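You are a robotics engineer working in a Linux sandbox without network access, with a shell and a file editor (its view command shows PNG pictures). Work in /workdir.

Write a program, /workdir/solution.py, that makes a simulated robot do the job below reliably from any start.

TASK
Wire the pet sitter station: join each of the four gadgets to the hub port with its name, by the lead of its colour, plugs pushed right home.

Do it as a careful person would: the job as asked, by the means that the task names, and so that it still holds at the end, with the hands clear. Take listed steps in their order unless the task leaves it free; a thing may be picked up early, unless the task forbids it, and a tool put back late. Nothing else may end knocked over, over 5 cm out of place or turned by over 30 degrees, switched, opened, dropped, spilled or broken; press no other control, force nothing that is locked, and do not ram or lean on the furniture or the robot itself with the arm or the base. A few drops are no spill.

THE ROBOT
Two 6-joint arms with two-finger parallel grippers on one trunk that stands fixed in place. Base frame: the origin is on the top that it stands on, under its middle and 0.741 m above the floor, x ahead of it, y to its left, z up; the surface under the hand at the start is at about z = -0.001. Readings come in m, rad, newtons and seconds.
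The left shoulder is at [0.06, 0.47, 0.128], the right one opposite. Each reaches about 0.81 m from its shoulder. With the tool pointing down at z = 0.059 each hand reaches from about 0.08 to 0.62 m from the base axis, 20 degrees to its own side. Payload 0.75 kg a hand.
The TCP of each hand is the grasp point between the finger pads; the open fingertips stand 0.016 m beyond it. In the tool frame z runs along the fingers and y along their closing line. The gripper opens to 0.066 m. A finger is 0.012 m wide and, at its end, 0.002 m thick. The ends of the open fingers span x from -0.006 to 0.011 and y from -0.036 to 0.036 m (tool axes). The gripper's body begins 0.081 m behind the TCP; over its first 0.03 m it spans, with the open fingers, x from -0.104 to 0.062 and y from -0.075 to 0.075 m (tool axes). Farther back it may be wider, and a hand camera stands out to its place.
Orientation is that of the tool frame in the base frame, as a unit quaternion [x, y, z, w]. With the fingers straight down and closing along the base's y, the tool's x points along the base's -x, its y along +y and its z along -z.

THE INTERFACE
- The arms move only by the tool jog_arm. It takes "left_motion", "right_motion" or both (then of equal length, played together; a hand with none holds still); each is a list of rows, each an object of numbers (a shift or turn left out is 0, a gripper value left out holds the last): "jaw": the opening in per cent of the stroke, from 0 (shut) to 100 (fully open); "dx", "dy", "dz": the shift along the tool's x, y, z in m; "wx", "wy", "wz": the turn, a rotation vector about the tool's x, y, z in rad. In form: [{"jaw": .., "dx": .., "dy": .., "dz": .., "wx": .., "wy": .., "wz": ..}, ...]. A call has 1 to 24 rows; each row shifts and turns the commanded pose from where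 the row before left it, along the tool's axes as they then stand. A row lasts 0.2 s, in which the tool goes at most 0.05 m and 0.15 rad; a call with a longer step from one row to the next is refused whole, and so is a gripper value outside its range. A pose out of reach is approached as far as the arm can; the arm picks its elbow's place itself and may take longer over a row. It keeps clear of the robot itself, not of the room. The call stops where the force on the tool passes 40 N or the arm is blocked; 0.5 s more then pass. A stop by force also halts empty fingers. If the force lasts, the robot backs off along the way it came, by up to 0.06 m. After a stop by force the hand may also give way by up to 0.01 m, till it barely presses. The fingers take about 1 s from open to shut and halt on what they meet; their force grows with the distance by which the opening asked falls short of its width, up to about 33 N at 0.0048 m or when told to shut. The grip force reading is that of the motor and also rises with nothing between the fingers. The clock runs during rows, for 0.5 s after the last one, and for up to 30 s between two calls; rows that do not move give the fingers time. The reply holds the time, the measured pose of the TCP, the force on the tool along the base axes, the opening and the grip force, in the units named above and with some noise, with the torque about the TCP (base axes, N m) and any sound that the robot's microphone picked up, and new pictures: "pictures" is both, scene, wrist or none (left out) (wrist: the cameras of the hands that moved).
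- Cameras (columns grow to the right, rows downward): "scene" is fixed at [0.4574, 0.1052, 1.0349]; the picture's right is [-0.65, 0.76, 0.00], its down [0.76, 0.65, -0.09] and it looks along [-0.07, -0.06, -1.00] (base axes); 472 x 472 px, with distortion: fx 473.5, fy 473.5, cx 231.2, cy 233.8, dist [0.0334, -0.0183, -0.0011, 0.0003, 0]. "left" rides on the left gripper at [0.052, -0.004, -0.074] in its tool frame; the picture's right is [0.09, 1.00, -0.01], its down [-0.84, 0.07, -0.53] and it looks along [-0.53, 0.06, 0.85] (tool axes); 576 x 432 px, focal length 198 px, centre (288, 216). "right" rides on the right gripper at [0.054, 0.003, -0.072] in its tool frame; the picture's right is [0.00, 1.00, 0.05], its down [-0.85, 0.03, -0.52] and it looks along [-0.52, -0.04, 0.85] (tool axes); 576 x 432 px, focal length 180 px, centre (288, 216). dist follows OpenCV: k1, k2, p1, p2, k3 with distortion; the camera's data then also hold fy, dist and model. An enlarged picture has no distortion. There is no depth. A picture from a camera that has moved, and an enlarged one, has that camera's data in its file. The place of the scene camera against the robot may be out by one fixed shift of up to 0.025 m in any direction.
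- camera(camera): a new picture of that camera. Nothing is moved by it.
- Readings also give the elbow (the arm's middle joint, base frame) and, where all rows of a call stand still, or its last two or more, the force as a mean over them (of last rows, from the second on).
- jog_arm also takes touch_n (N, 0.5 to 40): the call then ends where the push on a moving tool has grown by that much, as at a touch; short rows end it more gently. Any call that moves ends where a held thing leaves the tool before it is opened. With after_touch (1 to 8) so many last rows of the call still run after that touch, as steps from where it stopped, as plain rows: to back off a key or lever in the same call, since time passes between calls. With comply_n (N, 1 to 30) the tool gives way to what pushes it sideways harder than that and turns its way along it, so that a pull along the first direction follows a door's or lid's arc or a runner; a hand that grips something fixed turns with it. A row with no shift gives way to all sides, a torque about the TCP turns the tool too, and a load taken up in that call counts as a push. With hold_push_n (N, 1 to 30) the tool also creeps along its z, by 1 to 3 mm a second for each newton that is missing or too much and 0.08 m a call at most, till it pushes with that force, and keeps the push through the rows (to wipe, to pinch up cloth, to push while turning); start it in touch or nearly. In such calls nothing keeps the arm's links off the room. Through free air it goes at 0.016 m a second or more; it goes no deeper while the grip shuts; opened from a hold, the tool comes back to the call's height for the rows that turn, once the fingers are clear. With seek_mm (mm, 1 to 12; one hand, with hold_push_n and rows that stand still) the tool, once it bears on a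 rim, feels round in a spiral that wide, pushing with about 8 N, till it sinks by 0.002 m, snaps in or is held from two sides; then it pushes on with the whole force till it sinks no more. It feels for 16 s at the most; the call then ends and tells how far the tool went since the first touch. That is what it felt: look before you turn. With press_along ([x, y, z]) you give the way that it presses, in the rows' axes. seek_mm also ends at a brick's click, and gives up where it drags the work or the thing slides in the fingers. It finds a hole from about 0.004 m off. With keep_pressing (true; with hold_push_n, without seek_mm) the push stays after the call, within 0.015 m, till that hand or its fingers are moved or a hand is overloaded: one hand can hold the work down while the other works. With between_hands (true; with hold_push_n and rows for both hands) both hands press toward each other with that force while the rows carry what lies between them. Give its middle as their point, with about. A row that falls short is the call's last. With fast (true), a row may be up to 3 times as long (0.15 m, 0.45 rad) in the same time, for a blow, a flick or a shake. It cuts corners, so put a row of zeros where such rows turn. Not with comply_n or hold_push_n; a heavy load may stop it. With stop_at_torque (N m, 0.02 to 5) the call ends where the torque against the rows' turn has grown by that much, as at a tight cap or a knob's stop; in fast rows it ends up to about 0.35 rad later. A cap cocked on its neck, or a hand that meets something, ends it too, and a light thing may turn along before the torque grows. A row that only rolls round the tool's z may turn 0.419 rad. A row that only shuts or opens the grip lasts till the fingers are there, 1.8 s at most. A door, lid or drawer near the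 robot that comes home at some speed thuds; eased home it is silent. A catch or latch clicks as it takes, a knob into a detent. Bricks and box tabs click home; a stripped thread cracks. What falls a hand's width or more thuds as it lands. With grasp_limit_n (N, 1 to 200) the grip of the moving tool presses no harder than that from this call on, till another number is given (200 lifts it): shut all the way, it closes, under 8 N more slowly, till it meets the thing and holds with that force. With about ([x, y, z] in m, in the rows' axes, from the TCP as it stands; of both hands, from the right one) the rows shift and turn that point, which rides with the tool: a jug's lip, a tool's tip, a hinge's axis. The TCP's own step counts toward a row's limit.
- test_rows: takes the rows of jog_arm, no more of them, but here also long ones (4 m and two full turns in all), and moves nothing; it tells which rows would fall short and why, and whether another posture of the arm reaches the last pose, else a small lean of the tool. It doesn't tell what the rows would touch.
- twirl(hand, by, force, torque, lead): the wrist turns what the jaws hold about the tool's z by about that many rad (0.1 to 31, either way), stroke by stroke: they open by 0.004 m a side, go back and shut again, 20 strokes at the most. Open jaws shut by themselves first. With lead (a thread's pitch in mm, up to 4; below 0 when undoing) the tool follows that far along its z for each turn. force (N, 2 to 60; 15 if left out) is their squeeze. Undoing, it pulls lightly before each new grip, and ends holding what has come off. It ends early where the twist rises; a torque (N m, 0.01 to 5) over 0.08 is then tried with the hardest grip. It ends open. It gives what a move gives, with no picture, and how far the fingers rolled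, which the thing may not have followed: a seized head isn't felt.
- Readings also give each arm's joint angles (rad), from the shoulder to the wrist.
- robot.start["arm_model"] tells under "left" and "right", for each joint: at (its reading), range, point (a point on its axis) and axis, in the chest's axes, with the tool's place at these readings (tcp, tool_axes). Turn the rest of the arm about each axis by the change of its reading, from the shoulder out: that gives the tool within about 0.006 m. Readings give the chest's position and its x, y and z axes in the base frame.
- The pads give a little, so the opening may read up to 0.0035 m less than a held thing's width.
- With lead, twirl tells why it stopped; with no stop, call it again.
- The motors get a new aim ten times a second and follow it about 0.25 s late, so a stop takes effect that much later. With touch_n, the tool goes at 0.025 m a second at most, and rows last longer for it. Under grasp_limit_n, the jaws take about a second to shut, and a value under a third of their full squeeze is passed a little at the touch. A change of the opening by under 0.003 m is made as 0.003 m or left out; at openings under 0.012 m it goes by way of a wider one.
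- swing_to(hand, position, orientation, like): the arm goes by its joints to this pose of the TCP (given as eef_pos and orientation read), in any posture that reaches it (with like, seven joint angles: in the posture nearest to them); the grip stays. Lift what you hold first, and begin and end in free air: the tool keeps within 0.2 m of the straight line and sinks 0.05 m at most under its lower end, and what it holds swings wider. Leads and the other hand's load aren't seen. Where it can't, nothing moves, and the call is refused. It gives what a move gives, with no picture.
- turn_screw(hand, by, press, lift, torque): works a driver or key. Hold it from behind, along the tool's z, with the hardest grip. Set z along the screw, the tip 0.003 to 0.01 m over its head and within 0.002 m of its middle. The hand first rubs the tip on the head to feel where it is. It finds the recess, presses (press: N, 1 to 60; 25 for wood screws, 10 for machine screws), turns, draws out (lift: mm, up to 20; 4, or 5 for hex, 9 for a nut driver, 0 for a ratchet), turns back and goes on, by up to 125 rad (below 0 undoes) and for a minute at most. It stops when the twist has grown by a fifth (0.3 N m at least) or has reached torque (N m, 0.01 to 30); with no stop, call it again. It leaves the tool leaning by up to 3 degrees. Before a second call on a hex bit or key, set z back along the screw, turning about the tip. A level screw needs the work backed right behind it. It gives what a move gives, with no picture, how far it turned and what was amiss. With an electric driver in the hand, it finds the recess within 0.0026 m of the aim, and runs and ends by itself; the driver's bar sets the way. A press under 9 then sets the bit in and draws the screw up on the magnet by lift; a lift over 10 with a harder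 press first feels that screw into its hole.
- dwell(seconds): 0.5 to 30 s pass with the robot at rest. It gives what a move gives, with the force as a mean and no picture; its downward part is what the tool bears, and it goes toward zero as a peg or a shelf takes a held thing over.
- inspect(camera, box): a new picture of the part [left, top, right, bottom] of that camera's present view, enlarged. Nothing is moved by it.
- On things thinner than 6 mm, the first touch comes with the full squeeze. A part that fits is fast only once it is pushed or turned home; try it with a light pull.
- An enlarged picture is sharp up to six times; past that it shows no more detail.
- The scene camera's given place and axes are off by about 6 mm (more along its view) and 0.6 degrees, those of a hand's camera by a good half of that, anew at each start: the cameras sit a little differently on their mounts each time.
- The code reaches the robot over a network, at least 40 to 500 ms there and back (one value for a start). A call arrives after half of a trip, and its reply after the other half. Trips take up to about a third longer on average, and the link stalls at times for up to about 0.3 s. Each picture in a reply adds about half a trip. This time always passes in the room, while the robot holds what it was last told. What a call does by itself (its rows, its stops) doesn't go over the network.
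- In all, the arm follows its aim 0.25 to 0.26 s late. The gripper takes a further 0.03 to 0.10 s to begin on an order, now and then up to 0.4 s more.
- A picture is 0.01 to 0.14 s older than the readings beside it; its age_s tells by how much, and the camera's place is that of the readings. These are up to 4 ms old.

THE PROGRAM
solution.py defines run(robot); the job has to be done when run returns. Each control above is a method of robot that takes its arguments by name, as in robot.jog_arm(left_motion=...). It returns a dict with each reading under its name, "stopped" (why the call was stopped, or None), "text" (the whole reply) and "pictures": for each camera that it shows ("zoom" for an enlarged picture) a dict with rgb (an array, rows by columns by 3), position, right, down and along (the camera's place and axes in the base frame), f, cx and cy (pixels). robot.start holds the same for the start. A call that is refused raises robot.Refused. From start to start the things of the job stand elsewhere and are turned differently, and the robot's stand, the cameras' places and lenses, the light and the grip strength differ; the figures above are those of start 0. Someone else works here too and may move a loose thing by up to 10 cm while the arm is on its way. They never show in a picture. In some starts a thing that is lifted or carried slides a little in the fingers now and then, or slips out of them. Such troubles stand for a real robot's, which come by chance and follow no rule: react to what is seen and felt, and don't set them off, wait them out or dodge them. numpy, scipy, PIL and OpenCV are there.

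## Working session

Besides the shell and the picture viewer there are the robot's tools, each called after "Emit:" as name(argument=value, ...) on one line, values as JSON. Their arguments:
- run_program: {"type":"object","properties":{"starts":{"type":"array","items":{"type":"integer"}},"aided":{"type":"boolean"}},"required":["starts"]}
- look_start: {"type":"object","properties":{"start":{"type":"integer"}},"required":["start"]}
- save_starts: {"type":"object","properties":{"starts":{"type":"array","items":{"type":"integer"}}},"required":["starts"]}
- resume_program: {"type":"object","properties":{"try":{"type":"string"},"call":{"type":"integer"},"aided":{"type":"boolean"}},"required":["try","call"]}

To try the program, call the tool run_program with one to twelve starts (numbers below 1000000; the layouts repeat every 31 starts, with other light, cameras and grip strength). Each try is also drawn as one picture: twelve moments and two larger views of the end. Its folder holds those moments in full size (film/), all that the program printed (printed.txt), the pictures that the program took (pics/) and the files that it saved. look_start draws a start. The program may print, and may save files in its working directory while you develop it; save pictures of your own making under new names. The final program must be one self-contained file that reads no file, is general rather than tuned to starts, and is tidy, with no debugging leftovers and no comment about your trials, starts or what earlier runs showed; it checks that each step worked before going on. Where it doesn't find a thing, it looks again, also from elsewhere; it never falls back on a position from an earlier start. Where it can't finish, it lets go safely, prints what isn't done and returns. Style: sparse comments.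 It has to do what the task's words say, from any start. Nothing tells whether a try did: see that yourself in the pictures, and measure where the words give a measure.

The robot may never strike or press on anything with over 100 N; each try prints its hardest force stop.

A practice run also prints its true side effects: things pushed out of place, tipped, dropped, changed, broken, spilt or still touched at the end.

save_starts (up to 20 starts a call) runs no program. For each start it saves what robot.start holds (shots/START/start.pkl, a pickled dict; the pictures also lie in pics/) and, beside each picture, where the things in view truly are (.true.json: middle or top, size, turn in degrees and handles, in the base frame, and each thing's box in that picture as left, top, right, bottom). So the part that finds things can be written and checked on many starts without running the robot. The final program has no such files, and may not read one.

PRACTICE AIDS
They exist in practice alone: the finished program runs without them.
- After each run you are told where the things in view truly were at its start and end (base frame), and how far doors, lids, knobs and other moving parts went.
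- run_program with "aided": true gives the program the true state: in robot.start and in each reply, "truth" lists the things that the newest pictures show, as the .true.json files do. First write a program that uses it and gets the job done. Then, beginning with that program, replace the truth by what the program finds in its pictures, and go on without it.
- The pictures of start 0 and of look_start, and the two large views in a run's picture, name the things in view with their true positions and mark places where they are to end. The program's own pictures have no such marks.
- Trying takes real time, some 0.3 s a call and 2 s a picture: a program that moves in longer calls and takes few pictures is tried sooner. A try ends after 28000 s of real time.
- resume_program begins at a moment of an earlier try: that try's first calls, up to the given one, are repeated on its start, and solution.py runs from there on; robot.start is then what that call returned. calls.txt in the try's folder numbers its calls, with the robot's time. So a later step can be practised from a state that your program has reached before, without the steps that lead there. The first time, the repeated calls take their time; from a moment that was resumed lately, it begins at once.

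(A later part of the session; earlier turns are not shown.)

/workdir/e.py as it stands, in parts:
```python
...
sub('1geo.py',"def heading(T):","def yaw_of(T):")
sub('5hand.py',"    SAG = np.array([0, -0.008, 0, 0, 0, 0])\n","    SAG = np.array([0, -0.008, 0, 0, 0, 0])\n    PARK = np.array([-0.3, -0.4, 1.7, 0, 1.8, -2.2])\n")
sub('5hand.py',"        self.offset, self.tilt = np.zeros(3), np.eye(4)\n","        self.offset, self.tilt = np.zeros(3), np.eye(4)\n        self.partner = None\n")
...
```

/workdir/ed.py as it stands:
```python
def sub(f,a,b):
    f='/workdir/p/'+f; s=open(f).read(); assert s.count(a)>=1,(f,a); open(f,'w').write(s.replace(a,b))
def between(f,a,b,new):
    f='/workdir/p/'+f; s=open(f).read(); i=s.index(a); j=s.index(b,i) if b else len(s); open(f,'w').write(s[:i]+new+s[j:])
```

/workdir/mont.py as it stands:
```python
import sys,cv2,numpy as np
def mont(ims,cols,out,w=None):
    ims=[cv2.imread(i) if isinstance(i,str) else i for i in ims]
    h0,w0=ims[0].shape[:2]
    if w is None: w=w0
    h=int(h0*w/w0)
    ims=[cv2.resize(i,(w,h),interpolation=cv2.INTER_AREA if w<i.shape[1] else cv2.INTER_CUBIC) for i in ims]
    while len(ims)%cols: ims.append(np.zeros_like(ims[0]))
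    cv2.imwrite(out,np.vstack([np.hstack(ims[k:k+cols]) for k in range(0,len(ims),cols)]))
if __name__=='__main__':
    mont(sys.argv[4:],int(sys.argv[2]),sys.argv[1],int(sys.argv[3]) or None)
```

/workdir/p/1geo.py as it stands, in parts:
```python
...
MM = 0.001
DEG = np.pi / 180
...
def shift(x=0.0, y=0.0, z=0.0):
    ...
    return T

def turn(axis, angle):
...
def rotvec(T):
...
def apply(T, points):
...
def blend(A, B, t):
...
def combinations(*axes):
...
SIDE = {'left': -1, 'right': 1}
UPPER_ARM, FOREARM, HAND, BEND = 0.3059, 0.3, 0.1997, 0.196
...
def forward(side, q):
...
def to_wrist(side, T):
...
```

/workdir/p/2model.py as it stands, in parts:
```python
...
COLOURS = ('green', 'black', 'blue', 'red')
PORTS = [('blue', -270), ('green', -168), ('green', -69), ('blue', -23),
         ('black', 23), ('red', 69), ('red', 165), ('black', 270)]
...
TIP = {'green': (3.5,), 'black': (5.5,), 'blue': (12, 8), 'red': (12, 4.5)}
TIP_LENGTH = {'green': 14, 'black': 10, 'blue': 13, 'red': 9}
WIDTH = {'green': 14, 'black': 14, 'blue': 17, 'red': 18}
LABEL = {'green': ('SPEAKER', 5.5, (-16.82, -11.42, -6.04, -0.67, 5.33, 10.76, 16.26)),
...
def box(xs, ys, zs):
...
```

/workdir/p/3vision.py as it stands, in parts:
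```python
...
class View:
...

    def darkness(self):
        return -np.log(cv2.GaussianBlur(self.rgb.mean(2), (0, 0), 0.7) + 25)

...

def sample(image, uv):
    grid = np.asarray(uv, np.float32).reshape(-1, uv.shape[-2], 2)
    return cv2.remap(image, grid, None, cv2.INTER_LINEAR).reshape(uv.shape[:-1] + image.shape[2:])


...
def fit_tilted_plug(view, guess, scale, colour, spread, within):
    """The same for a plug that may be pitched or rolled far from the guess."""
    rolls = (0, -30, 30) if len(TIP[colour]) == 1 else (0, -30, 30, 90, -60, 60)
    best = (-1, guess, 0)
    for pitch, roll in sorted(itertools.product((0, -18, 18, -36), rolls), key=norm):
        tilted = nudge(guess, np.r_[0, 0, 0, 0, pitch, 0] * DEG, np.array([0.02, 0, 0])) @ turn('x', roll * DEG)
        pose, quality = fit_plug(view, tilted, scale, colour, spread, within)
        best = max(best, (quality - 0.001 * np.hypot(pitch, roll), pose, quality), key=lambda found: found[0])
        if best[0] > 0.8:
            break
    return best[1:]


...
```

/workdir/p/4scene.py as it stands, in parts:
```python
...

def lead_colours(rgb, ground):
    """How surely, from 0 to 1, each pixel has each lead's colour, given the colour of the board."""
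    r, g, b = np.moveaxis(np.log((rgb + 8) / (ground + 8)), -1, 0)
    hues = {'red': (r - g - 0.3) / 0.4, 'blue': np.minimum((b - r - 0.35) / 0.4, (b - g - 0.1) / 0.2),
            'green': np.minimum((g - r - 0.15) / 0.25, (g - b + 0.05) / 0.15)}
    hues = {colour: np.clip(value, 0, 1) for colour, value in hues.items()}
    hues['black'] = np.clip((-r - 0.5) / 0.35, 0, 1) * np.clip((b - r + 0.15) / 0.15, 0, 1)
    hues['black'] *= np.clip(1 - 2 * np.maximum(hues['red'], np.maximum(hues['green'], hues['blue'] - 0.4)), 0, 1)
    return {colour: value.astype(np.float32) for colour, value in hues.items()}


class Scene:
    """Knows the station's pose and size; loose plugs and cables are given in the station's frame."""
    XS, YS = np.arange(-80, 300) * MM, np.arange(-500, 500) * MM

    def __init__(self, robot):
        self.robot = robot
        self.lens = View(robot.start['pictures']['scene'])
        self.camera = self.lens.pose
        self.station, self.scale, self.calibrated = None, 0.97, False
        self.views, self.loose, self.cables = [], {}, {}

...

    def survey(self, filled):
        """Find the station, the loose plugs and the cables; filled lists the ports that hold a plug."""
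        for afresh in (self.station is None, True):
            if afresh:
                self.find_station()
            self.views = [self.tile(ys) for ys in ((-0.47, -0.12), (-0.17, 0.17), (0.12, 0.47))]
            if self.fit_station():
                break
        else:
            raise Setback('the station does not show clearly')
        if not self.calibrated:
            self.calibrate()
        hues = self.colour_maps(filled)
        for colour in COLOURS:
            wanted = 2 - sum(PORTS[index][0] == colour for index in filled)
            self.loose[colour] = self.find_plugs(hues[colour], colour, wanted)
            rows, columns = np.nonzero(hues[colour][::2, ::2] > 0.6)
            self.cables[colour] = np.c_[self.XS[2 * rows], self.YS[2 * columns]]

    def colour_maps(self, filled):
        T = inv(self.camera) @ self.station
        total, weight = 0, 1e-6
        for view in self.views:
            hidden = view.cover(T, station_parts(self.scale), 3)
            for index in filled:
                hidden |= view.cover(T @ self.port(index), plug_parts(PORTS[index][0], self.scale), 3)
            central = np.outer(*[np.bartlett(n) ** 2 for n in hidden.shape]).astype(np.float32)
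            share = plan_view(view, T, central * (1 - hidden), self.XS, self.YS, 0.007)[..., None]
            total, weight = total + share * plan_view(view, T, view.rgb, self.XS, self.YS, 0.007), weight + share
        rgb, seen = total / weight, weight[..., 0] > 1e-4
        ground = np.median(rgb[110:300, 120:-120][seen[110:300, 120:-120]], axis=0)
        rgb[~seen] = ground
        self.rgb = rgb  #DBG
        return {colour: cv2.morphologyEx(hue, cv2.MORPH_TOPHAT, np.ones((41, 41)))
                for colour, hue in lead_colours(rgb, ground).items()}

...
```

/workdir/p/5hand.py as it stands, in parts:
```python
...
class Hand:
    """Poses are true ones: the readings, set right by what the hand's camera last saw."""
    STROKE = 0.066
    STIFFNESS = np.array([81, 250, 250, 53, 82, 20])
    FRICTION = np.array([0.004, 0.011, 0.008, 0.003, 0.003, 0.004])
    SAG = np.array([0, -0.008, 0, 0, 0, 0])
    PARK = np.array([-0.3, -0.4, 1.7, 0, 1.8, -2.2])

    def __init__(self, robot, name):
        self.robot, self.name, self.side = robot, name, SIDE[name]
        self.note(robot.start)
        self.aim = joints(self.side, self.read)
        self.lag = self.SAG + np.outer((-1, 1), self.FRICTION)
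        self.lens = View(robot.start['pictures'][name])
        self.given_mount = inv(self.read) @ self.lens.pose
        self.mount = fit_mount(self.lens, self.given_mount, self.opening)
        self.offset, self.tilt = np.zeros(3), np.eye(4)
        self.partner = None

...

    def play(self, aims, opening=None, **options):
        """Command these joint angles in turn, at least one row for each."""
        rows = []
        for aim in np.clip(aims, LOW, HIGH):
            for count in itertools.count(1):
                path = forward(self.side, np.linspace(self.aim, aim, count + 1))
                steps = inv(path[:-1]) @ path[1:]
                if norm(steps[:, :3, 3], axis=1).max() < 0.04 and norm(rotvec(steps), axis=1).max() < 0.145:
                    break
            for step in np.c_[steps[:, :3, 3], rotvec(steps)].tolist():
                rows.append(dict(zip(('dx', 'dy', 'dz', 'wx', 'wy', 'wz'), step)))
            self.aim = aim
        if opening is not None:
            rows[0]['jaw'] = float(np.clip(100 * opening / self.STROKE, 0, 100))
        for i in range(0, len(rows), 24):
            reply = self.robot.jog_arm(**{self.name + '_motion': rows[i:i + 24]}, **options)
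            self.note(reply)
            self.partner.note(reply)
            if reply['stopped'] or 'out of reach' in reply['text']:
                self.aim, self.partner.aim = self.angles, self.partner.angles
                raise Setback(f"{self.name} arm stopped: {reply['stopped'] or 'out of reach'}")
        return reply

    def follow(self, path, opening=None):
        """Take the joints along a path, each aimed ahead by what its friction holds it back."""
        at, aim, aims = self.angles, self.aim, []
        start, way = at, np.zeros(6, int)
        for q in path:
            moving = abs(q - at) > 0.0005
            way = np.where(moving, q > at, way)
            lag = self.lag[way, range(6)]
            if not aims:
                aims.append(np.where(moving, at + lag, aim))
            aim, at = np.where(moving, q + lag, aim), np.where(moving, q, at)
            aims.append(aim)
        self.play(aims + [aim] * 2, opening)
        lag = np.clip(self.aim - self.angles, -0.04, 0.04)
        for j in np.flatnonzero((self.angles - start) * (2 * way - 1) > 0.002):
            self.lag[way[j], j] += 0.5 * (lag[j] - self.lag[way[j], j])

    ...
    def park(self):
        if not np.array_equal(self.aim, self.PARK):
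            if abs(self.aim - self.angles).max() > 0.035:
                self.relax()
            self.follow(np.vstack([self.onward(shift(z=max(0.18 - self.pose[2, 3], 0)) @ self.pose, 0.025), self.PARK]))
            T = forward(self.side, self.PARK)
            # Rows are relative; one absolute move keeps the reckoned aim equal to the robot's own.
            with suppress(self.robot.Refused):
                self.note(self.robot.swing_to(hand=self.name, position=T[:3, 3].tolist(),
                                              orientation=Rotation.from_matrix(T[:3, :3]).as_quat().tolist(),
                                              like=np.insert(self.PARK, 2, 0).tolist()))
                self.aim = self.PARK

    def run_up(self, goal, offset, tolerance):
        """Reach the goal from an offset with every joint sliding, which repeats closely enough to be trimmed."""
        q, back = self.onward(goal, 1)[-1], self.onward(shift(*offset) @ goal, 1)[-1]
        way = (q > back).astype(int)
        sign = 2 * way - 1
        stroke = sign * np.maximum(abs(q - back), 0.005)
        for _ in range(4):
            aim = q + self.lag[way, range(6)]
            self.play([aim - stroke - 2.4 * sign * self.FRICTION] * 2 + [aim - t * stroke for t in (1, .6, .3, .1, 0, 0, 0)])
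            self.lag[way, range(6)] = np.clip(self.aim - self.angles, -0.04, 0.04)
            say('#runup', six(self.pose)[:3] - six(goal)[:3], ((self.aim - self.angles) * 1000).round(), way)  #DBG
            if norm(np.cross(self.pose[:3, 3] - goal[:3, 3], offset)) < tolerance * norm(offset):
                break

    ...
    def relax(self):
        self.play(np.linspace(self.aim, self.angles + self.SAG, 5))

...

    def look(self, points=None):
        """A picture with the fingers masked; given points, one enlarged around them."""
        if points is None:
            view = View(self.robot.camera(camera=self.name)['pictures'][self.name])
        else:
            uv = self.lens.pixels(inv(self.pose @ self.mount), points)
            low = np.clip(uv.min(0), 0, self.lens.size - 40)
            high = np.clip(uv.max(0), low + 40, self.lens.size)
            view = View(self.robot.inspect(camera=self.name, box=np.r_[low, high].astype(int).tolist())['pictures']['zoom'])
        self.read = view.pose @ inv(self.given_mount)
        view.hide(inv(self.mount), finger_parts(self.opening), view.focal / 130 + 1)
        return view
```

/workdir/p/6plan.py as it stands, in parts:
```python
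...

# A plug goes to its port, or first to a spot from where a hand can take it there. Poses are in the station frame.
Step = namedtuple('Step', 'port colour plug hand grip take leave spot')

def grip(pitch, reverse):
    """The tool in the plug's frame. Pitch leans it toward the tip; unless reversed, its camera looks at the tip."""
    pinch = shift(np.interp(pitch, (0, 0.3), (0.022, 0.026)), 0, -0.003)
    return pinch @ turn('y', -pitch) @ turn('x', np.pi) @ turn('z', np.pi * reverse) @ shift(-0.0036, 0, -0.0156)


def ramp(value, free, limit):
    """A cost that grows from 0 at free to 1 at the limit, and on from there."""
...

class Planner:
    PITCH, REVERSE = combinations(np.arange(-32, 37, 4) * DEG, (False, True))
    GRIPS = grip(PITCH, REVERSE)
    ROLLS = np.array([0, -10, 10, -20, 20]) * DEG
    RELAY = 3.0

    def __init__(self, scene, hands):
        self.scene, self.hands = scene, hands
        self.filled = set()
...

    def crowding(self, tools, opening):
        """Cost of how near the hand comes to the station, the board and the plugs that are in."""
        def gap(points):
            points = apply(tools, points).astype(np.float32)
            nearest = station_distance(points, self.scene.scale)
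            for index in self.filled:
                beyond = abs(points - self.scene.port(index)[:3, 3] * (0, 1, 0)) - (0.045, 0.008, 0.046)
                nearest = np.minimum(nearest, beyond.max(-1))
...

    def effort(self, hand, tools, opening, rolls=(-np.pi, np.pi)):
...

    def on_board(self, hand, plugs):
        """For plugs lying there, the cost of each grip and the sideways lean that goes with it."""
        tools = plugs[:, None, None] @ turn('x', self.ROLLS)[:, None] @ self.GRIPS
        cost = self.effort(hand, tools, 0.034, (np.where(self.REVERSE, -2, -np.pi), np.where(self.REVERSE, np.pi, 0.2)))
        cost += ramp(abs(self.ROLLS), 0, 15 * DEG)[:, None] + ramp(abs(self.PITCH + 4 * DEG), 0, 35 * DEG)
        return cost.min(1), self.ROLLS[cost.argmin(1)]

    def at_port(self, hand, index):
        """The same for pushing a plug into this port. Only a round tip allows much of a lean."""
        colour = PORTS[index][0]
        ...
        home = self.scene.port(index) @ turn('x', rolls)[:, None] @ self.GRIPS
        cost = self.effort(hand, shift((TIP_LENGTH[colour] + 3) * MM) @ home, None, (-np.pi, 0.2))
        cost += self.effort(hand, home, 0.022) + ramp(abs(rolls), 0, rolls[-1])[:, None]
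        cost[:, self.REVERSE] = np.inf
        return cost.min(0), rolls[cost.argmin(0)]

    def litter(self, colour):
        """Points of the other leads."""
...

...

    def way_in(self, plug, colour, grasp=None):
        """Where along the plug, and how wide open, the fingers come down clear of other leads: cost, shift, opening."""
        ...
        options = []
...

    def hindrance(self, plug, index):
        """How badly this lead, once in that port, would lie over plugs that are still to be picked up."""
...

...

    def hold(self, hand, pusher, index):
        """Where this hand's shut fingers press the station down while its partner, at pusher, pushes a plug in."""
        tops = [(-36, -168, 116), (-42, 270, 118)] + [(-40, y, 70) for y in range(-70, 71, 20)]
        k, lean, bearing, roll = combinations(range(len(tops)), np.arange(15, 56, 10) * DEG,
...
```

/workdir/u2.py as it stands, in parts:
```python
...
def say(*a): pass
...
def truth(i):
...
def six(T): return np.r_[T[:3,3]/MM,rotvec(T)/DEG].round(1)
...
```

View /workdir/v/m.png

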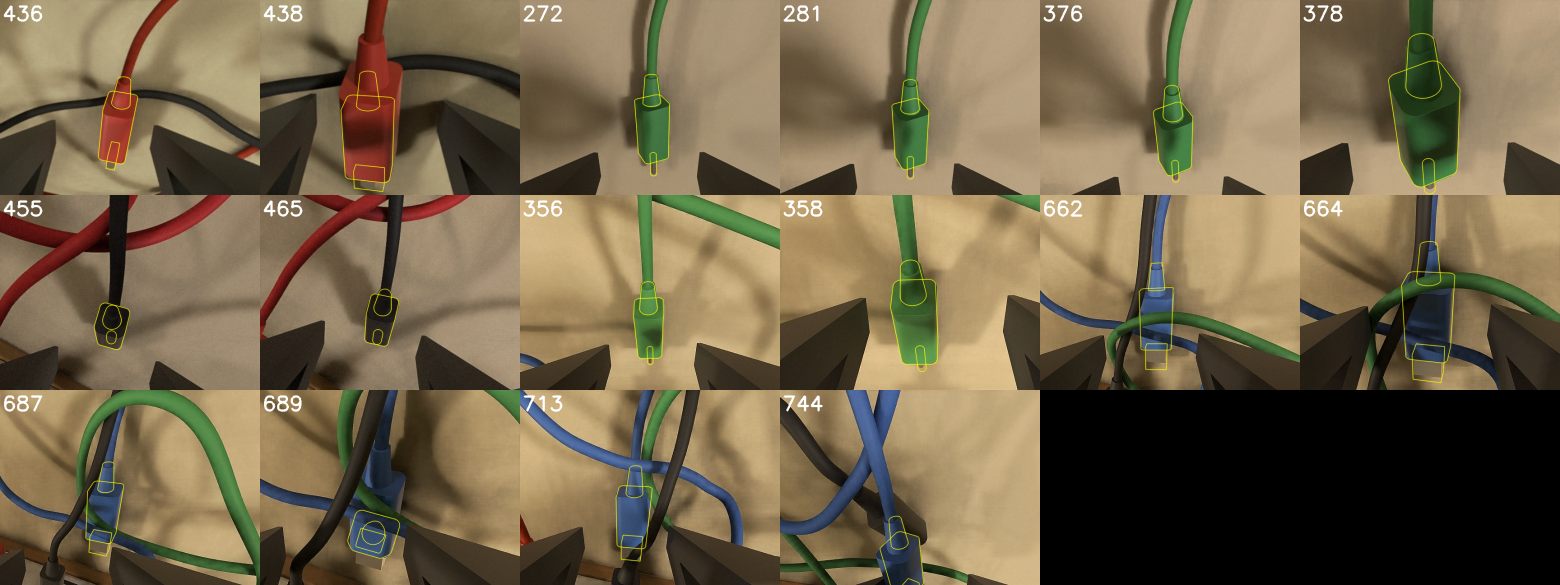

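```bash
cd /workdir && python3 - <<'E'
from ed import *
sub('3vision.py',"quality - 0.001 * np.hypot(pitch, roll), pose","quality - 0.017 * np.hypot(pitch, roll) ** 0.5, pose")
sub('3vision.py',"if best[0] > 0.8:","if best[0] > 0.76:")
# lead_colours moves to the vision part
s=open('p/4scene.py').read(); i=s.index('def lead_colours'); j=s.index('class Scene'); lc=s[i:j]; open('p/4scene.py','w').write(s[:i]+s[j:])
sub('3vision.py','def sample(image',lc+'def sample(image')
sub('3vision.py','''    def darkness(self):''','''    def hide_other_leads(self, colour):
        hues = lead_colours(cv2.GaussianBlur(self.rgb, (0, 0), 1.5), np.median(self.rgb[self.free > 0], axis=0))
        mask = np.any([hues[other] > 0.7 for other in COLOURS if other not in (colour, 'black')], axis=0).astype(np.uint8)
        self.free = self.free * (1 - cv2.dilate(cv2.erode(mask, np.ones((5, 5))), np.ones((13, 13))))

    def darkness(self):''')

f='5hand.py'
sub(f,'''    FRICTION = np.array([0.004, 0.011, 0.008, 0.003, 0.003, 0.004])
    SAG = np.array([0, -0.008, 0, 0, 0, 0])''','''    FRICTION = np.array([0.005, 0.014, 0.009, 0.005, 0.004, 0.004])
    SAG = np.array([0, -0.019, -0.009, 0, 0, 0])''')
sub(f,'''    def play(self, aims''','''    @staticmethod
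    def load(q):
        """The shoulder's sag and friction grow with the arm's reach."""
        return np.array([1, 2 * (UPPER_ARM * np.sin(q[1] + BEND) + FOREARM * np.sin(q[1] + q[2])), 1, 1, 1, 1]).clip(0.3)

    def present_lag(self):
        return np.clip((self.aim - self.angles) / self.load(self.angles), -0.06, 0.04)

    def play(self, aims''')
sub(f,"            lag = self.lag[way, range(6)]\n","            lag = self.lag[way, range(6)] * self.load(q)\n")
sub(f,"lag = np.clip(self.aim - self.angles, -0.04, 0.04)","lag = self.present_lag()")
sub(f,"aim = q + self.lag[way, range(6)]\n","aim = q + self.lag[way, range(6)] * self.load(q)\n")
sub(f,"self.lag[way, range(6)] = np.clip(self.aim - self.angles, -0.04, 0.04)","self.lag[way, range(6)] = self.present_lag()")
sub(f,"self.angles + self.SAG, 5))","self.angles + self.SAG * self.load(self.angles), 5))")
sub(f,"if abs(self.aim - self.angles).max() > 0.035:","if abs(self.present_lag() - self.SAG).max() > 0.03:")
sub(f,'''                self.aim = self.PARK
''','''                self.aim, self.lag = self.PARK, self.LAG.copy()
''')
sub(f,"        self.lag = self.SAG + np.outer((-1, 1), self.FRICTION)\n","        self.lag = self.LAG.copy()\n")
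sub(f,"    PARK = ","    LAG = SAG + np.outer((-1, 1), FRICTION)\n    PARK = ")
sub(f,'''    def look(self''','''    def overshoot(self, aim):
        return norm(forward(self.side, aim)[:3, 3] - self.read[:3, 3])

    def look(self''')

f='6plan.py'
between(f,"# A plug goes to its port","def grip(",'''# A plug goes to its port, or first to a spot: out of another lead's way, or to where a hand can take it on.
# Poses are in the station frame; take and leave are small turns of the grip about the plug.
Step = namedtuple('Step', 'port colour plug hand grip take leave spot')


''')
between(f,"class Planner:","    def crowding",'''def mate_of(index):
    return next(other for other, port in enumerate(PORTS) if port[0] == PORTS[index][0] and other != index)


def spans_others(index):
    return abs(mate_of(index) - index) > 1


def gap_to(points, plugs):
    """How near plugs lying there come to any of the points."""
    if not len(points):
        return np.ones(plugs.shape[:-2])
    return cKDTree(points).query(apply(plugs, box((-0.003, 0.012, 0.026), (0,), (0,)))[..., :2])[0].min(-1)


class Planner:
    # The two long leads have to cross, so they go first, and the one that passes over the other is finished first.
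    ORDER = (7, 4, 3, 1, 0, 2, 5, 6)
    PITCH, REVERSE = combinations(np.arange(-36, 37, 4) * DEG, (False, True))
    GRIPS = grip(PITCH, REVERSE)
    ROLL, YAW = np.array([(0, 0), (-10, 0), (10, 0), (-18, 0), (18, 0), (0, -10), (0, 10)]).T * DEG
    LEANS = shift(0.023) @ turn('z', YAW) @ turn('x', ROLL) @ shift(-0.023)
    RELAY = 3.0

    def __init__(self, scene, hands):
        self.scene, self.hands = scene, hands
        self.filled = scene.filled
        self.setbacks, self.relays = [], Counter()
        self.plugs, self.queue = {}, []

''')
between(f,"    def on_board","    def at_port",'''    def on_board(self, hand, plugs):
        """For plugs lying there, the cost of each grip and the lean that goes with it."""
        tools = plugs[:, None, None] @ self.LEANS[:, None] @ self.GRIPS
        cost = self.effort(hand, tools, 0.034, (np.where(self.REVERSE, -2, -np.pi), np.where(self.REVERSE, np.pi, 0.2)))
        cost += (ramp(abs(self.ROLL), 0, 9 * DEG) + ramp(abs(self.YAW), 0, 12 * DEG))[:, None]
        cost += ramp(abs(self.PITCH + 4 * DEG), 0, 35 * DEG)
        return cost.min(1), self.LEANS[cost.argmin(1)]

''')
sub(f,"shift((TIP_LENGTH[colour] + 3) * MM) @ home","shift((TIP_LENGTH[colour] + 12) * MM) @ home")
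sub(f,"return cost.min(0), rolls[cost.argmin(0)]","return cost.min(0), turn('x', rolls[cost.argmin(0)])")
between(f,"    def litter(","    def way_in",'''    def working_place(self):
        """Where the station has to stand, as near as may be to where it is, for the arms to reach every port."""
        station = self.scene.station
        for amount in np.arange(0, 0.091, 0.015):
            place = station @ shift(-min(amount, 0.03), amount)
            flat = [self.scene.port(index) @ shift(0.045) @ grip(2 * DEG, False)
                    for index, (colour, _) in enumerate(PORTS) if len(TIP[colour]) == 2]
            if max(min(norm(to_wrist(hand.side, hand.reading_for(place @ T))) for hand in self.hands) for T in flat) < 0.596:
                break
        return place

    def litter(self, colour):
        """Points of the other leads."""
        return np.vstack([points for other, points in self.scene.cables.items() if other != colour])

    def assign(self):
        """Give each loose plug its port, and put these ports in order."""
        self.plugs = {}
        for colour in COLOURS:
            ports = [index for index in self.ORDER if PORTS[index][0] == colour and index not in self.filled]
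            plugs = list(self.scene.loose[colour])
            if len(plugs) == 1:
                ports.sort(key=lambda index: abs(self.scene.port(index)[1, 3] - plugs[0][1, 3]))
            plugs.sort(key=lambda plug: abs(self.scene.port(ports[0])[1, 3] - plug[1, 3]))
            self.plugs.update(zip(ports, plugs))
        failures = Counter(step.port for step in self.setbacks)
        self.queue = sorted(self.plugs, key=lambda index: (failures[index] // 3, self.ORDER.index(index)))

    def course(self, index):
        """Where the cable will run once this port is filled, and whether both its ends are in by then."""
        port, mate = self.scene.port(index), mate_of(index)
        closed = mate not in self.queue[self.queue.index(index):]
        end = self.scene.port(mate) if closed else self.plugs[mate]
        span = end[1, 3] - port[1, 3]
        if abs(span) > 0.3:
            end = shift(0.122, port[1, 3] + 0.34 * np.sign(span)) @ turn('z', -80 * DEG * np.sign(span))
        t = np.linspace(0, 1, 60)[:, None]
        for reach in np.arange(0.05, 0.3, 0.005):
            a, b, d, c = [apply(T, (0.042 + x, 0, 0))[:2] for T in (port, end) for x in (0, reach)]
            curve = (1 - t) ** 3 * a + 3 * t * (1 - t) * ((1 - t) * b + t * c) + t ** 3 * d
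            if norm(np.diff(curve, axis=0), axis=1).sum() > CABLE_LENGTH * MM:
                break
        return np.vstack([np.linspace(port[:2, 3], a, 8), curve]), closed

    def in_the_way(self, plugs, index, earlier):
        """From 0 to 1, how far plugs bound for index would be covered or shut in by the lead in the earlier port."""
        course, closed = self.course(earlier)
        if earlier == mate_of(index):
            return np.minimum(ramp(gap_to(course[:20], plugs), 0.042, 0.025), 1)
        risk = np.minimum(ramp(gap_to(course[:16], plugs), 0.042, 0.025) + ramp(gap_to(course, plugs), 0.035, 0.015), 1)
        if spans_others(index) and spans_others(earlier):
            x, y, _ = np.moveaxis((plugs @ shift(0.022))[..., :3, 3], -1, 0)
            fence = np.interp(y, *course[course[:, 1].argsort()].T[::-1], left=np.inf, right=np.inf)
            risk = np.maximum(risk, np.isfinite(fence) if closed else x > fence)
        return risk

    def spots(self, plug, index):
        """Places to lay a plug down on its way to the port, and the cost of each."""
        colour, port, mate = PORTS[index][0], self.scene.port(index), mate_of(index)
        low, high = sorted((plug[1, 3], port[1, 3]))
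        x, y, yaw = combinations((0.03, 0.042, 0.055, 0.07, 0.09, 0.11, 0.13),
                                 np.arange(max(low - 0.12, -0.38), min(high + 0.12, 0.38), 0.012), np.arange(-40, 41, 20) * DEG)
        spots = shift(x, y, 7 * MM * self.scene.scale) @ turn('z', yaw)
        cost = 3 * (np.hypot(x - plug[0, 3], y - plug[1, 3]) + 1.1 * np.hypot(x - 0.05, y - port[1, 3])) + ramp(x, 0.045, 0.025)
        cost += 4 * ramp(gap_to(self.litter(colour), spots), 0.03, 0.012)
        anchor = np.array([0.2, plug[1, 3]])
        if mate in self.filled:
            anchor[1] = self.scene.port(mate)[1, 3]
            cost += 3 * ramp(np.hypot(x, y - anchor[1]), 0.27, 0.33) + 4 * ramp(abs(y - anchor[1]), 0.045, 0.025)
        elif mate in self.plugs:
            beside = (self.plugs[mate] @ shift(0.02))[1, 3]
            apart = ((spots @ shift(0.02))[:, 1, 3] - beside) * np.sign((plug @ shift(0.02))[1, 3] - beside)
            cost += 6 * np.minimum(ramp(apart, 0.045, 0.028), 1)
        cost += (yaw - np.arctan2(anchor[1] - y, anchor[0] - x)) ** 2
        others = [apply(T, box((0, 0.02, 0.04), (0,), (0,)))[:, :2] for other, T in self.plugs.items() if other != index]
        if others and mate not in self.filled:
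            trail = np.linspace((spots @ shift(0.04))[:, :2, 3], anchor, 16)
            cost += 4 * np.minimum(ramp(cKDTree(np.vstack(others)).query(trail)[0].min(0), 0.03, 0.012), 1)
        for rank, earlier in enumerate(self.queue[:self.queue.index(index)]):
            cost += (self.RELAY if rank else 15) * self.in_the_way(spots, index, earlier)
        best = np.concatenate([np.flatnonzero(y == row)[cost[y == row].argsort()[:6]] for row in np.unique(y)])
        return spots[best], cost[best]

    def route(self, index, aside=False):
        """The cheapest way to bring a plug into its port, if aside by way of a spot: its cost and first step."""
        colour, plug = PORTS[index][0], self.plugs[index]
        takes = {hand: [part[0] for part in self.on_board(hand, plug[None])] for hand in self.hands}
        ports = {hand: self.at_port(hand, index) for hand in self.hands}
        for failed in self.setbacks:
            if failed.port == index:
                takes[failed.hand][0] += 1.0 * (norm(rotvec(inv(failed.grip) @ self.GRIPS), axis=1) < 5 * DEG)
        options = [(np.inf, None)]
        for hand in () if aside else self.hands:
            g = (takes[hand][0] + ports[hand][0]).argmin()
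            options.append((takes[hand][0][g] + ports[hand][0][g],
                            Step(index, colour, plug, hand, self.GRIPS[g], takes[hand][1][g], ports[hand][1][g], None)))
        floor = min(takes[hand][0].min() for hand in self.hands) + min(ports[hand][0].min() for hand in self.hands)
        if min(cost for cost, _ in options) > floor + self.RELAY:
            spots, spot_cost = self.spots(plug, index)
            tables = {hand: self.on_board(hand, spots) for hand in self.hands}
            rest = np.full(len(spots), np.inf)
            for _ in range(3):
                onward = {hand: np.minimum(ports[hand][0], (tables[hand][0] + rest[:, None]).min(0)) for hand in self.hands}
                ahead = self.RELAY + np.min([(tables[hand][0] + onward[hand]).min(1) for hand in self.hands], 0)
                rest = ahead + (1 if aside else spot_cost)
            for hand in self.hands:
                total = takes[hand][0] + tables[hand][0] + (ahead + spot_cost)[:, None]
                s, g = np.unravel_index(total.argmin(), total.shape)
                options.append((total[s, g], Step(index, colour, plug, hand, self.GRIPS[g], takes[hand][1][g],
                                                  tables[hand][1][s, g], spots[s])))
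        say('#route', index, aside, [round(float(o[0]), 1) for o in options[1:]])  #DBG
        return min(options, key=lambda option: option[0])

    def make_room(self):
        """A step that takes a plug out of the way of the next lead, if one has to go and can."""
        def trouble(plug, index):
            return [self.in_the_way(plug, index, earlier) for earlier in self.queue[:self.queue.index(index)]] or [0]

        for index in self.queue[1:]:
            if trouble(self.plugs[index], index)[0] > 0.5:
                mate, y = mate_of(index), self.plugs[index][1, 3]
                mate_leads = mate in self.queue[1:] and (self.plugs[mate][1, 3] - y) * (self.scene.port(index)[1, 3] - y) > 0
                for moved in (index, mate, index)[:3 if mate_leads else 1]:
                    step = self.route(moved, aside=True)[1] if self.relays[moved] < 4 else None
                    if step is None:
                        continue
                    before, after = trouble(step.plug, moved), trouble(step.spot, moved)
                    passes = mate_leads and moved == index and gap_to(
                        np.linspace(step.plug[:2, 3], step.spot[:2, 3], 20) * (0, 1), shift(0, self.plugs[mate][1, 3])) < 0.03
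                    if not passes and (after[0] < 0.5 if moved == index else sum(after) < sum(before) - 0.3):
                        return step
        return None

    def next_step(self):
        self.assign()
        for _ in self.plugs:
            step = self.make_room() or self.route(self.queue[0])[1]
            if step:
                self.relays[step.port] += step.spot is not None
                return step
            self.queue.append(self.queue.pop(0))
        return None

    def resting_place(self, step, plug):
        """The step that lays the held plug down near where it is."""
        spots, cost = self.spots(plug, step.port)
        efforts, leans = self.on_board(step.hand, spots)
        g = abs(self.GRIPS - step.grip).sum((1, 2)).argmin()
        s = (cost + np.minimum(efforts[:, g], 1e3)).argmin()
        return step._replace(spot=spots[s], leave=leans[s, g])

    def clear_height(self, start, goal):
        """The least height of the TCP at which a plug can be carried from one tool pose to the other."""
        low, high = sorted((start[1, 3], goal[1, 3]))
        over_leads = any(low - 0.015 < self.scene.port(index)[1, 3] < high + 0.015 for index in self.filled)
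        tools = np.array([blend(start, goal, t) for t in np.linspace(0, 1, 25)])
        for height in np.arange(0.095 if over_leads else 0.055, 0.17, 0.015):
            tools[:, 2, 3] = height
            if self.crowding(tools, 0.02).max() < 0.5:
                break
        return height

''')
between(f,"    def hindrance(","    def hold(",'')
sub(f,"tops = [(-36, -168, 116), (-42, 270, 118)] + [(-40, y, 70)","tops = [(-32, -168, 116), (-38, 270, 118)] + [(-32, y, 70)")
sub('2model.py',"WIDTH = {","CABLE_LENGTH = 355\nWIDTH = {")

f='4scene.py'
sub(f,"self.views, self.loose, self.cables = [], {}, {}","self.views, self.loose, self.cables, self.filled = [], {}, {}, set()")
sub(f,'''    def survey(self, filled):
        """Find the station, the loose plugs and the cables; filled lists the ports that hold a plug."""''','''    def survey(self):
        """Find the station, the loose plugs and the cables."""''')
sub(f,"self.colour_maps(filled)","self.colour_maps()"); sub(f,"colour_maps(self, filled)","colour_maps(self)")
sub(f,"for index in filled","for index in self.filled")
E
cat > a20.py <<'E'
# offline plan rehearsal: a20.py [layouts]
from u2 import *
class H:
    def __init__(s,n): s.name=n; s.side=SIDE[n]
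    def reading_for(s,T):
        R=turn('y',1.5*DEG)@T; R[...,:3,3]=T[...,:3,3]+(0.005,0,0); return R
def desc(st):
    g=np.argmin(abs(Planner.GRIPS-st.grip).sum((1,2))); f=lambda T:''.join('%s%d'%(c,v) for c,v in zip('xz',six(T)[[3,5]]) if abs(v)>0.5)
    return '%d%s%s%d%s/%s'%(st.port,st.hand.name[0].upper(),'r' if Planner.REVERSE[g] else '',round(Planner.PITCH[g]/DEG),f(st.take),f(st.leave))+('' if st.spot is None else '>(%d,%d,%d)'%tuple(six(st.spot)[[0,1,5]]))
for i in map(int,sys.argv[1:]) if sys.argv[1:] else range(31):
    S,s,t=truth(i+31); sc=Scene.__new__(Scene); sc.station=S; sc.scale=s; sc.filled=set(); pl=Planner(sc,[H('left'),H('right')]); t0=time.time()
    sc.station=pl.working_place(); out=['shift%d'%six(inv(S)@sc.station)[1]]; S=sc.station
    sc.loose={c:[inv(S)@shift(*x['centre'][:2],S[2,3]+0.007*s)@turn('z',(x['yaw']-90)*DEG)@shift(-(42-TIP_LENGTH[c])/2000*s) for x in t if x['name']==c+' plug'] for c in COLOURS}
    curves={c:np.zeros((0,2)) for c in COLOURS}
    for n in range(26):
        sc.cables={c:np.vstack([curves[c]]+[apply(p,box(np.arange(0,.031,.005),(-.007,0,.007),(0,)))[:,:2] for p in sc.loose[c]]+[apply(p,box(np.arange(0.03,.08,.005),(0,),(0,)))[:,:2] for p in sc.loose[c]]) for c in COLOURS}
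        st=pl.next_step()
        if st is None: break
        out.append(desc(st)); L=sc.loose[st.colour]=[p for p in sc.loose[st.colour] if p is not st.plug]
        if st.spot is not None: L.append(st.spot)
        else:
            curves[st.colour]=pl.course(st.port)[0][8:]; sc.filled.add(st.port)
            if L:
                span=L[0][1,3]-sc.port(st.port)[1,3]
                if abs(span)>0.3: L[0]=shift(0.122,sc.port(st.port)[1,3]+0.34*np.sign(span),0.007)@turn('z',-80*DEG*np.sign(span))
    print(i,'%.0fs'%(time.time()-t0),len(sc.filled),n,' '.join(out),flush=True)
E
(python3 a20.py 25 16 4 0 14 > v/o1 &  python3 a20.py 19 27 29 8 2 > v/o2; wait); cat v/o1 v/o2
```

```text
25 16s 8 12 shift0 0L-4/>(55,34,20) 7L-24/ 3L-4/>(55,-21,0) 4L-16/ 3L-4/ 1R-16/ 0R-4x10/ 2Rr-4/>(70,-104,-20) 2R-4/ 5L-8/ 6Lr-4/>(55,142,-20) 6L-4/
16 12s 8 12 shift0 0Lr-4/>(110,292,-40) 7L-8/x5 3L-4/>(70,-22,20) 4L-8/ 3L-8/ 1R-16/ 0Lr0/>(90,-68,20) 0R-8/ 2R-12/ 5L-8/ 6Lr-4/>(55,113,0) 6L-8/
4 14s 8 11 shift0 7L-8/x5 3L-4/>(70,-21,20) 4L-24/ 3L-4/ 1R-16/ 0L-8/>(42,-61,20) 0R-8/ 2R-8z-10/ 5L-20/ 6Lr-4/>(55,107,0) 6L-8/
0 10s 8 12 shift0 7L-8/x5 3L0/>(55,-22,20) 0Lr-16/>(130,280,-20) 4L-28/x-10 3L-4/x0 1Rr-16/>(55,-212,-20) 1R-16/ 0Lr-12/x-10>(42,-116,40) 0R-8z-10/ 2R-4/x5 5L-16/ 6L-16z10/
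14 12s 8 13 shift0 3Lr-4/>(70,-21,20) 0Lr-4/>(130,274,-40) 5Lr-4/>(55,76,40) 7L-8x-10/ 4L-20/ 3L-4/ 1R-16/ 0Lr-4/x-10>(55,-97,20) 0R-8/ 2R-4/ 5L-4/ 6Lr-4/>(55,143,-20) 6L-4/
19 17s 8 15 shift90 3L12x-18/>(42,-17,0) 7Rr28z10/>(42,-115,0) 7L4x-18/x5 4L-24x-10/x-20 3L0/ 1Rr-4/>(42,-320,-20) 1R-12/x30 0Lr8/x-18>(90,-92,40) 0Rr36z10/x10>(55,-332,20) 0R-4z-10/ 2Rr12/x18>(42,-92,-20) 2L4x-18/x-10 5L-8/ 6Lr-4x-10/>(55,113,0) 6L-8/
27 14s 8 15 shift75 5L-4/>(70,148,0) 7Rr36/x18>(90,-25,0) 0Lr4/>(30,-37,20) 7L-4x-10/ 4L-32/x-15 3L-4/x-1 1Rr16/>(70,-236,-40) 1R-12x10/x25 0Lr24/x-10>(110,-61,20) 0Rr36x10/x10>(55,-313,40) 0Rr-4/>(42,-248,0) 0R-4/ 2R16/x10 5L-4/ 6L-8/
29 9s 8 15 shift90 5Lr4/>(70,104,20) 6Lr-4/>(55,175,20) 7Rr-8x10/x18>(70,-88,-40) 7Lr24z-10/>(90,151,0) 7L-8/x15 0Lr0/x-10>(70,-44,40) 4L-12x-18/x-15 3L0x-10/x-1 1R-16/x20 0Rr32z10/>(90,-272,40) 0Rr-4/>(55,-260,20) 0R-12/ 2R-12z-10/x30 5L-4/ 6L-8/x0
8 17s 8 17 shift30 0Lr-4/>(70,64,20) 5L-4/>(70,104,40) 7L8x-10/>(42,17,-20) 7L-8/x5 3Lr4/>(55,-22,20) 4L-28/x-10 3L-4/x0 1Rr4/>(55,-344,0) 1R-12/x30 0Lr0/x-10>(90,-80,40) 0Rr32/x10>(55,-332,20) 0R-4z-10/ 2Rr12/x18>(55,-80,-20) 2L4x-10/x-10 5L-8/ 6Lr-4/>(55,114,0) 6L-8/
2 15s 8 13 shift60 3L12/>(42,-16,0) 5Lr-4/>(55,76,20) 7L0x-10/ 4L-32/x-15 3L0/ 1R-12/x5 0L4/x-10>(55,-58,0) 0R4x10/x-1 2Rr0/>(70,-200,0) 2R-4/x10 5L-4/ 6Lr-8/>(42,129,-20) 6L-4/
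```

```bash
cd /workdir && python3 - <<'E'
from ed import *
f='6plan.py'
between(f,"    def working_place","    def litter",'''    def working_place(self):
        """Where the station has to stand, near where it is, for the arms to reach all its ports well."""
        station, options = self.scene.station, []
        for x, y in [(0, 0)] + [(-0.03, y) for y in np.arange(-0.075, 0.091, 0.015)]:
            self.scene.station, cost = station @ shift(x, y), 3 * bool(x) + 40 * abs(y)
            for index in range(1, 6):
                below = shift(0.05, self.scene.port(index)[1, 3], 0.007)[None]
                cost += min(30, *[(self.at_port(hand, index)[0] + 0.3 * np.minimum(self.on_board(hand, below)[0], 15)).min()
                                  for hand in self.hands])
            options.append((cost, self.scene.station))
        self.scene.station = station
        say('#places', [round(float(o[0])) for o in options])  #DBG
        return min(options, key=lambda option: option[0])[1]

''')
sub(f,'''            plugs.sort(key=lambda plug: abs(self.scene.port(ports[0])[1, 3] - plug[1, 3]))
''','''            elif plugs and spans_others(ports[0]):
                ports.sort()
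                plugs.sort(key=lambda plug: plug[1, 3])
            else:
                plugs.sort(key=lambda plug: abs(self.scene.port(ports[0])[1, 3] - plug[1, 3]))
''')
sub(f,"cost += ramp(abs(self.PITCH + 4 * DEG), 0, 35 * DEG)\n","cost += ramp(abs(self.PITCH + 4 * DEG), 0, 35 * DEG) + 0.5 * self.REVERSE\n")
E
sed -i 's/^class H:/def say(*a):\n    if a[0]=="#places" and a[1][0]>3: print(a[1])\nclass H:/; s/^from u2 import \*/exec(open("u2.py").read())/' a20.py
(python3 a20.py 25 16 4 0 14 11 > v/o1 &  python3 a20.py 19 27 29 8 2 > v/o2; wait); cat v/o1 v/o2
```

```text
25 16s 8 12 shift0 3L-4/>(70,62,20) 7L-24/ 0R4/>(130,-121,20) 3L-4/>(70,-21,20) 4L-16/ 3L-4/ 1R-16/ 0R-8/ 2R-4x-18/ 5L-8/ 6Lr-4/>(55,142,-20) 6L-4/
16 10s 8 11 shift0 3L-4/>(130,277,20) 7L-8/x5 0L-12/>(30,-80,40) 4L-8/ 3L-8/ 1R-16/ 0R-28z-10/ 2R-12/ 5L-8/ 6Lr-4/>(55,113,0) 6L-8/
4 10s 8 11 shift0 7L-8/x5 0L-8/>(42,-73,40) 3L-4/>(70,-21,20) 4L-24/ 3L-4/ 1R-16/ 0R-8z-10/ 2R-8z-10/ 5L-20/ 6Lr-4/>(55,107,0) 6L-8/
0 7s 8 11 shift0 7L-8/x5 3L-8/>(130,277,20) 0L-4/x-10>(30,-68,20) 4L-28/x-10 3L-4/x0 1Rr-16/>(55,-212,-20) 1R-16/ 0R-4z-10/ 2R-4/x5 5L-16/ 6L-16z10/
14 9s 8 12 shift0 3L0/>(130,278,0) 0L-8/>(30,-73,20) 5L-20/>(55,76,40) 7L-8x-10/ 4L-20/ 3L-4/ 1R-16/ 0R-8z-10/ 2R-4/ 5L-4/ 6Lr-4/>(55,143,-20) 6L-4/
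[6, 9, 10, 8, 7, 6, 4, 5, 6, 8, 9, 8, 9]
11 10s 8 12 shift0 3Lr-4/>(70,86,20) 5L-8/>(70,126,40) 7L-4x-10/ 0L-4/x-10>(30,-66,0) 3L-8/>(55,-34,40) 4L-28/x-5 3L-8/x0 1R-12/x5 0R-4x10/ 2R-20/x30 5L-4/ 6L-8/
[44, 22, 23, 22, 22, 24, 26, 25, 23, 20, 19, 18, 18]
19 9s 8 15 shift90 3L8/>(42,-10,0) 0Lr16x-18/x-18>(90,-92,40) 7Rr20x18/x18>(30,-67,0) 7L-4x-10/x10 4L-24x-10/x-20 3L0z10/ 1Rr-4/>(42,-320,-20) 1R-12/x30 0Rr36z10/x10>(55,-332,20) 0R-4z-10/ 2Rr12/x18>(42,-92,-20) 2L4x-18/x-10 5L-8/ 6Lr-4x-10/>(55,113,0) 6L-8/
[34, 21, 19, 18, 17, 17, 18, 21, 19, 18, 17, 16, 16]
27 9s 8 15 shift90 3Lr-4/>(55,-33,40) 5L-4/>(55,76,20) 7Rr36/x18>(90,-52,0) 7L0x-10/ 4L-28/x-10 3L-4/ 1Rr16/>(70,-236,-40) 1R-12x10/x30 0Lr28/x-10>(110,-85,20) 0Rr36z10/z-10>(55,-301,20) 0R-4z-10/ 2Rr12/x18>(55,-80,-20) 2L4x-10/x-5 5L-4/ 6L-8/
[22, 14, 15, 14, 14, 15, 15, 17, 18, 19, 17, 15, 15]
29 8s 8 14 shift-45 0Rr32z10/z-10>(110,-104,0) 7R8/x10>(42,46,-20) 7L12x-10/z10>(130,346,0) 7L-4z10/ 3Lr4/x-10>(130,265,20) 4Rr4x-10/>(42,-36,20) 4R0/x15 3L8/x-10>(42,49,20) 3R8x18/ 1R-16/ 0R-4x10/ 2R-4z-10/ 5L4/x-4 6L-4/
[18, 19, 21, 22, 18, 16, 14, 14, 14, 14, 13, 13, 12]
8 12s 8 17 shift90 3L4/>(70,13,20) 0Lr20/x-18>(130,-152,0) 5L-4/>(55,80,20) 6Lr-4/>(55,174,40) 7L8x-10/>(55,-30,-20) 7L-8/x10 3L-4/>(55,-22,20) 4L-12/ 3L-8/ 1Rr4/>(42,-368,0) 1R-8/x30 0Rr36x18/x10>(55,-344,20) 0R-4z-10/x0 2Rr28/x18>(55,-104,-20) 2L0x-10/ 5L-8/ 6L-8/
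[8, 9, 9, 8, 7, 6, 6, 8, 8, 8, 8, 8, 9]
2 14s 8 13 shift0 5L-4/>(70,136,20) 7L0x-10/ 0L12/x-10>(42,-22,0) 0R12/z-10>(90,-118,-20) 3L4/x-10>(42,-33,20) 4L-36x-10/x-30 3R8/ 1R-16/ 0R-4/ 2R-4z-10/x5 5L-4/ 6Lr-4/>(55,141,-20) 6L-4/
```

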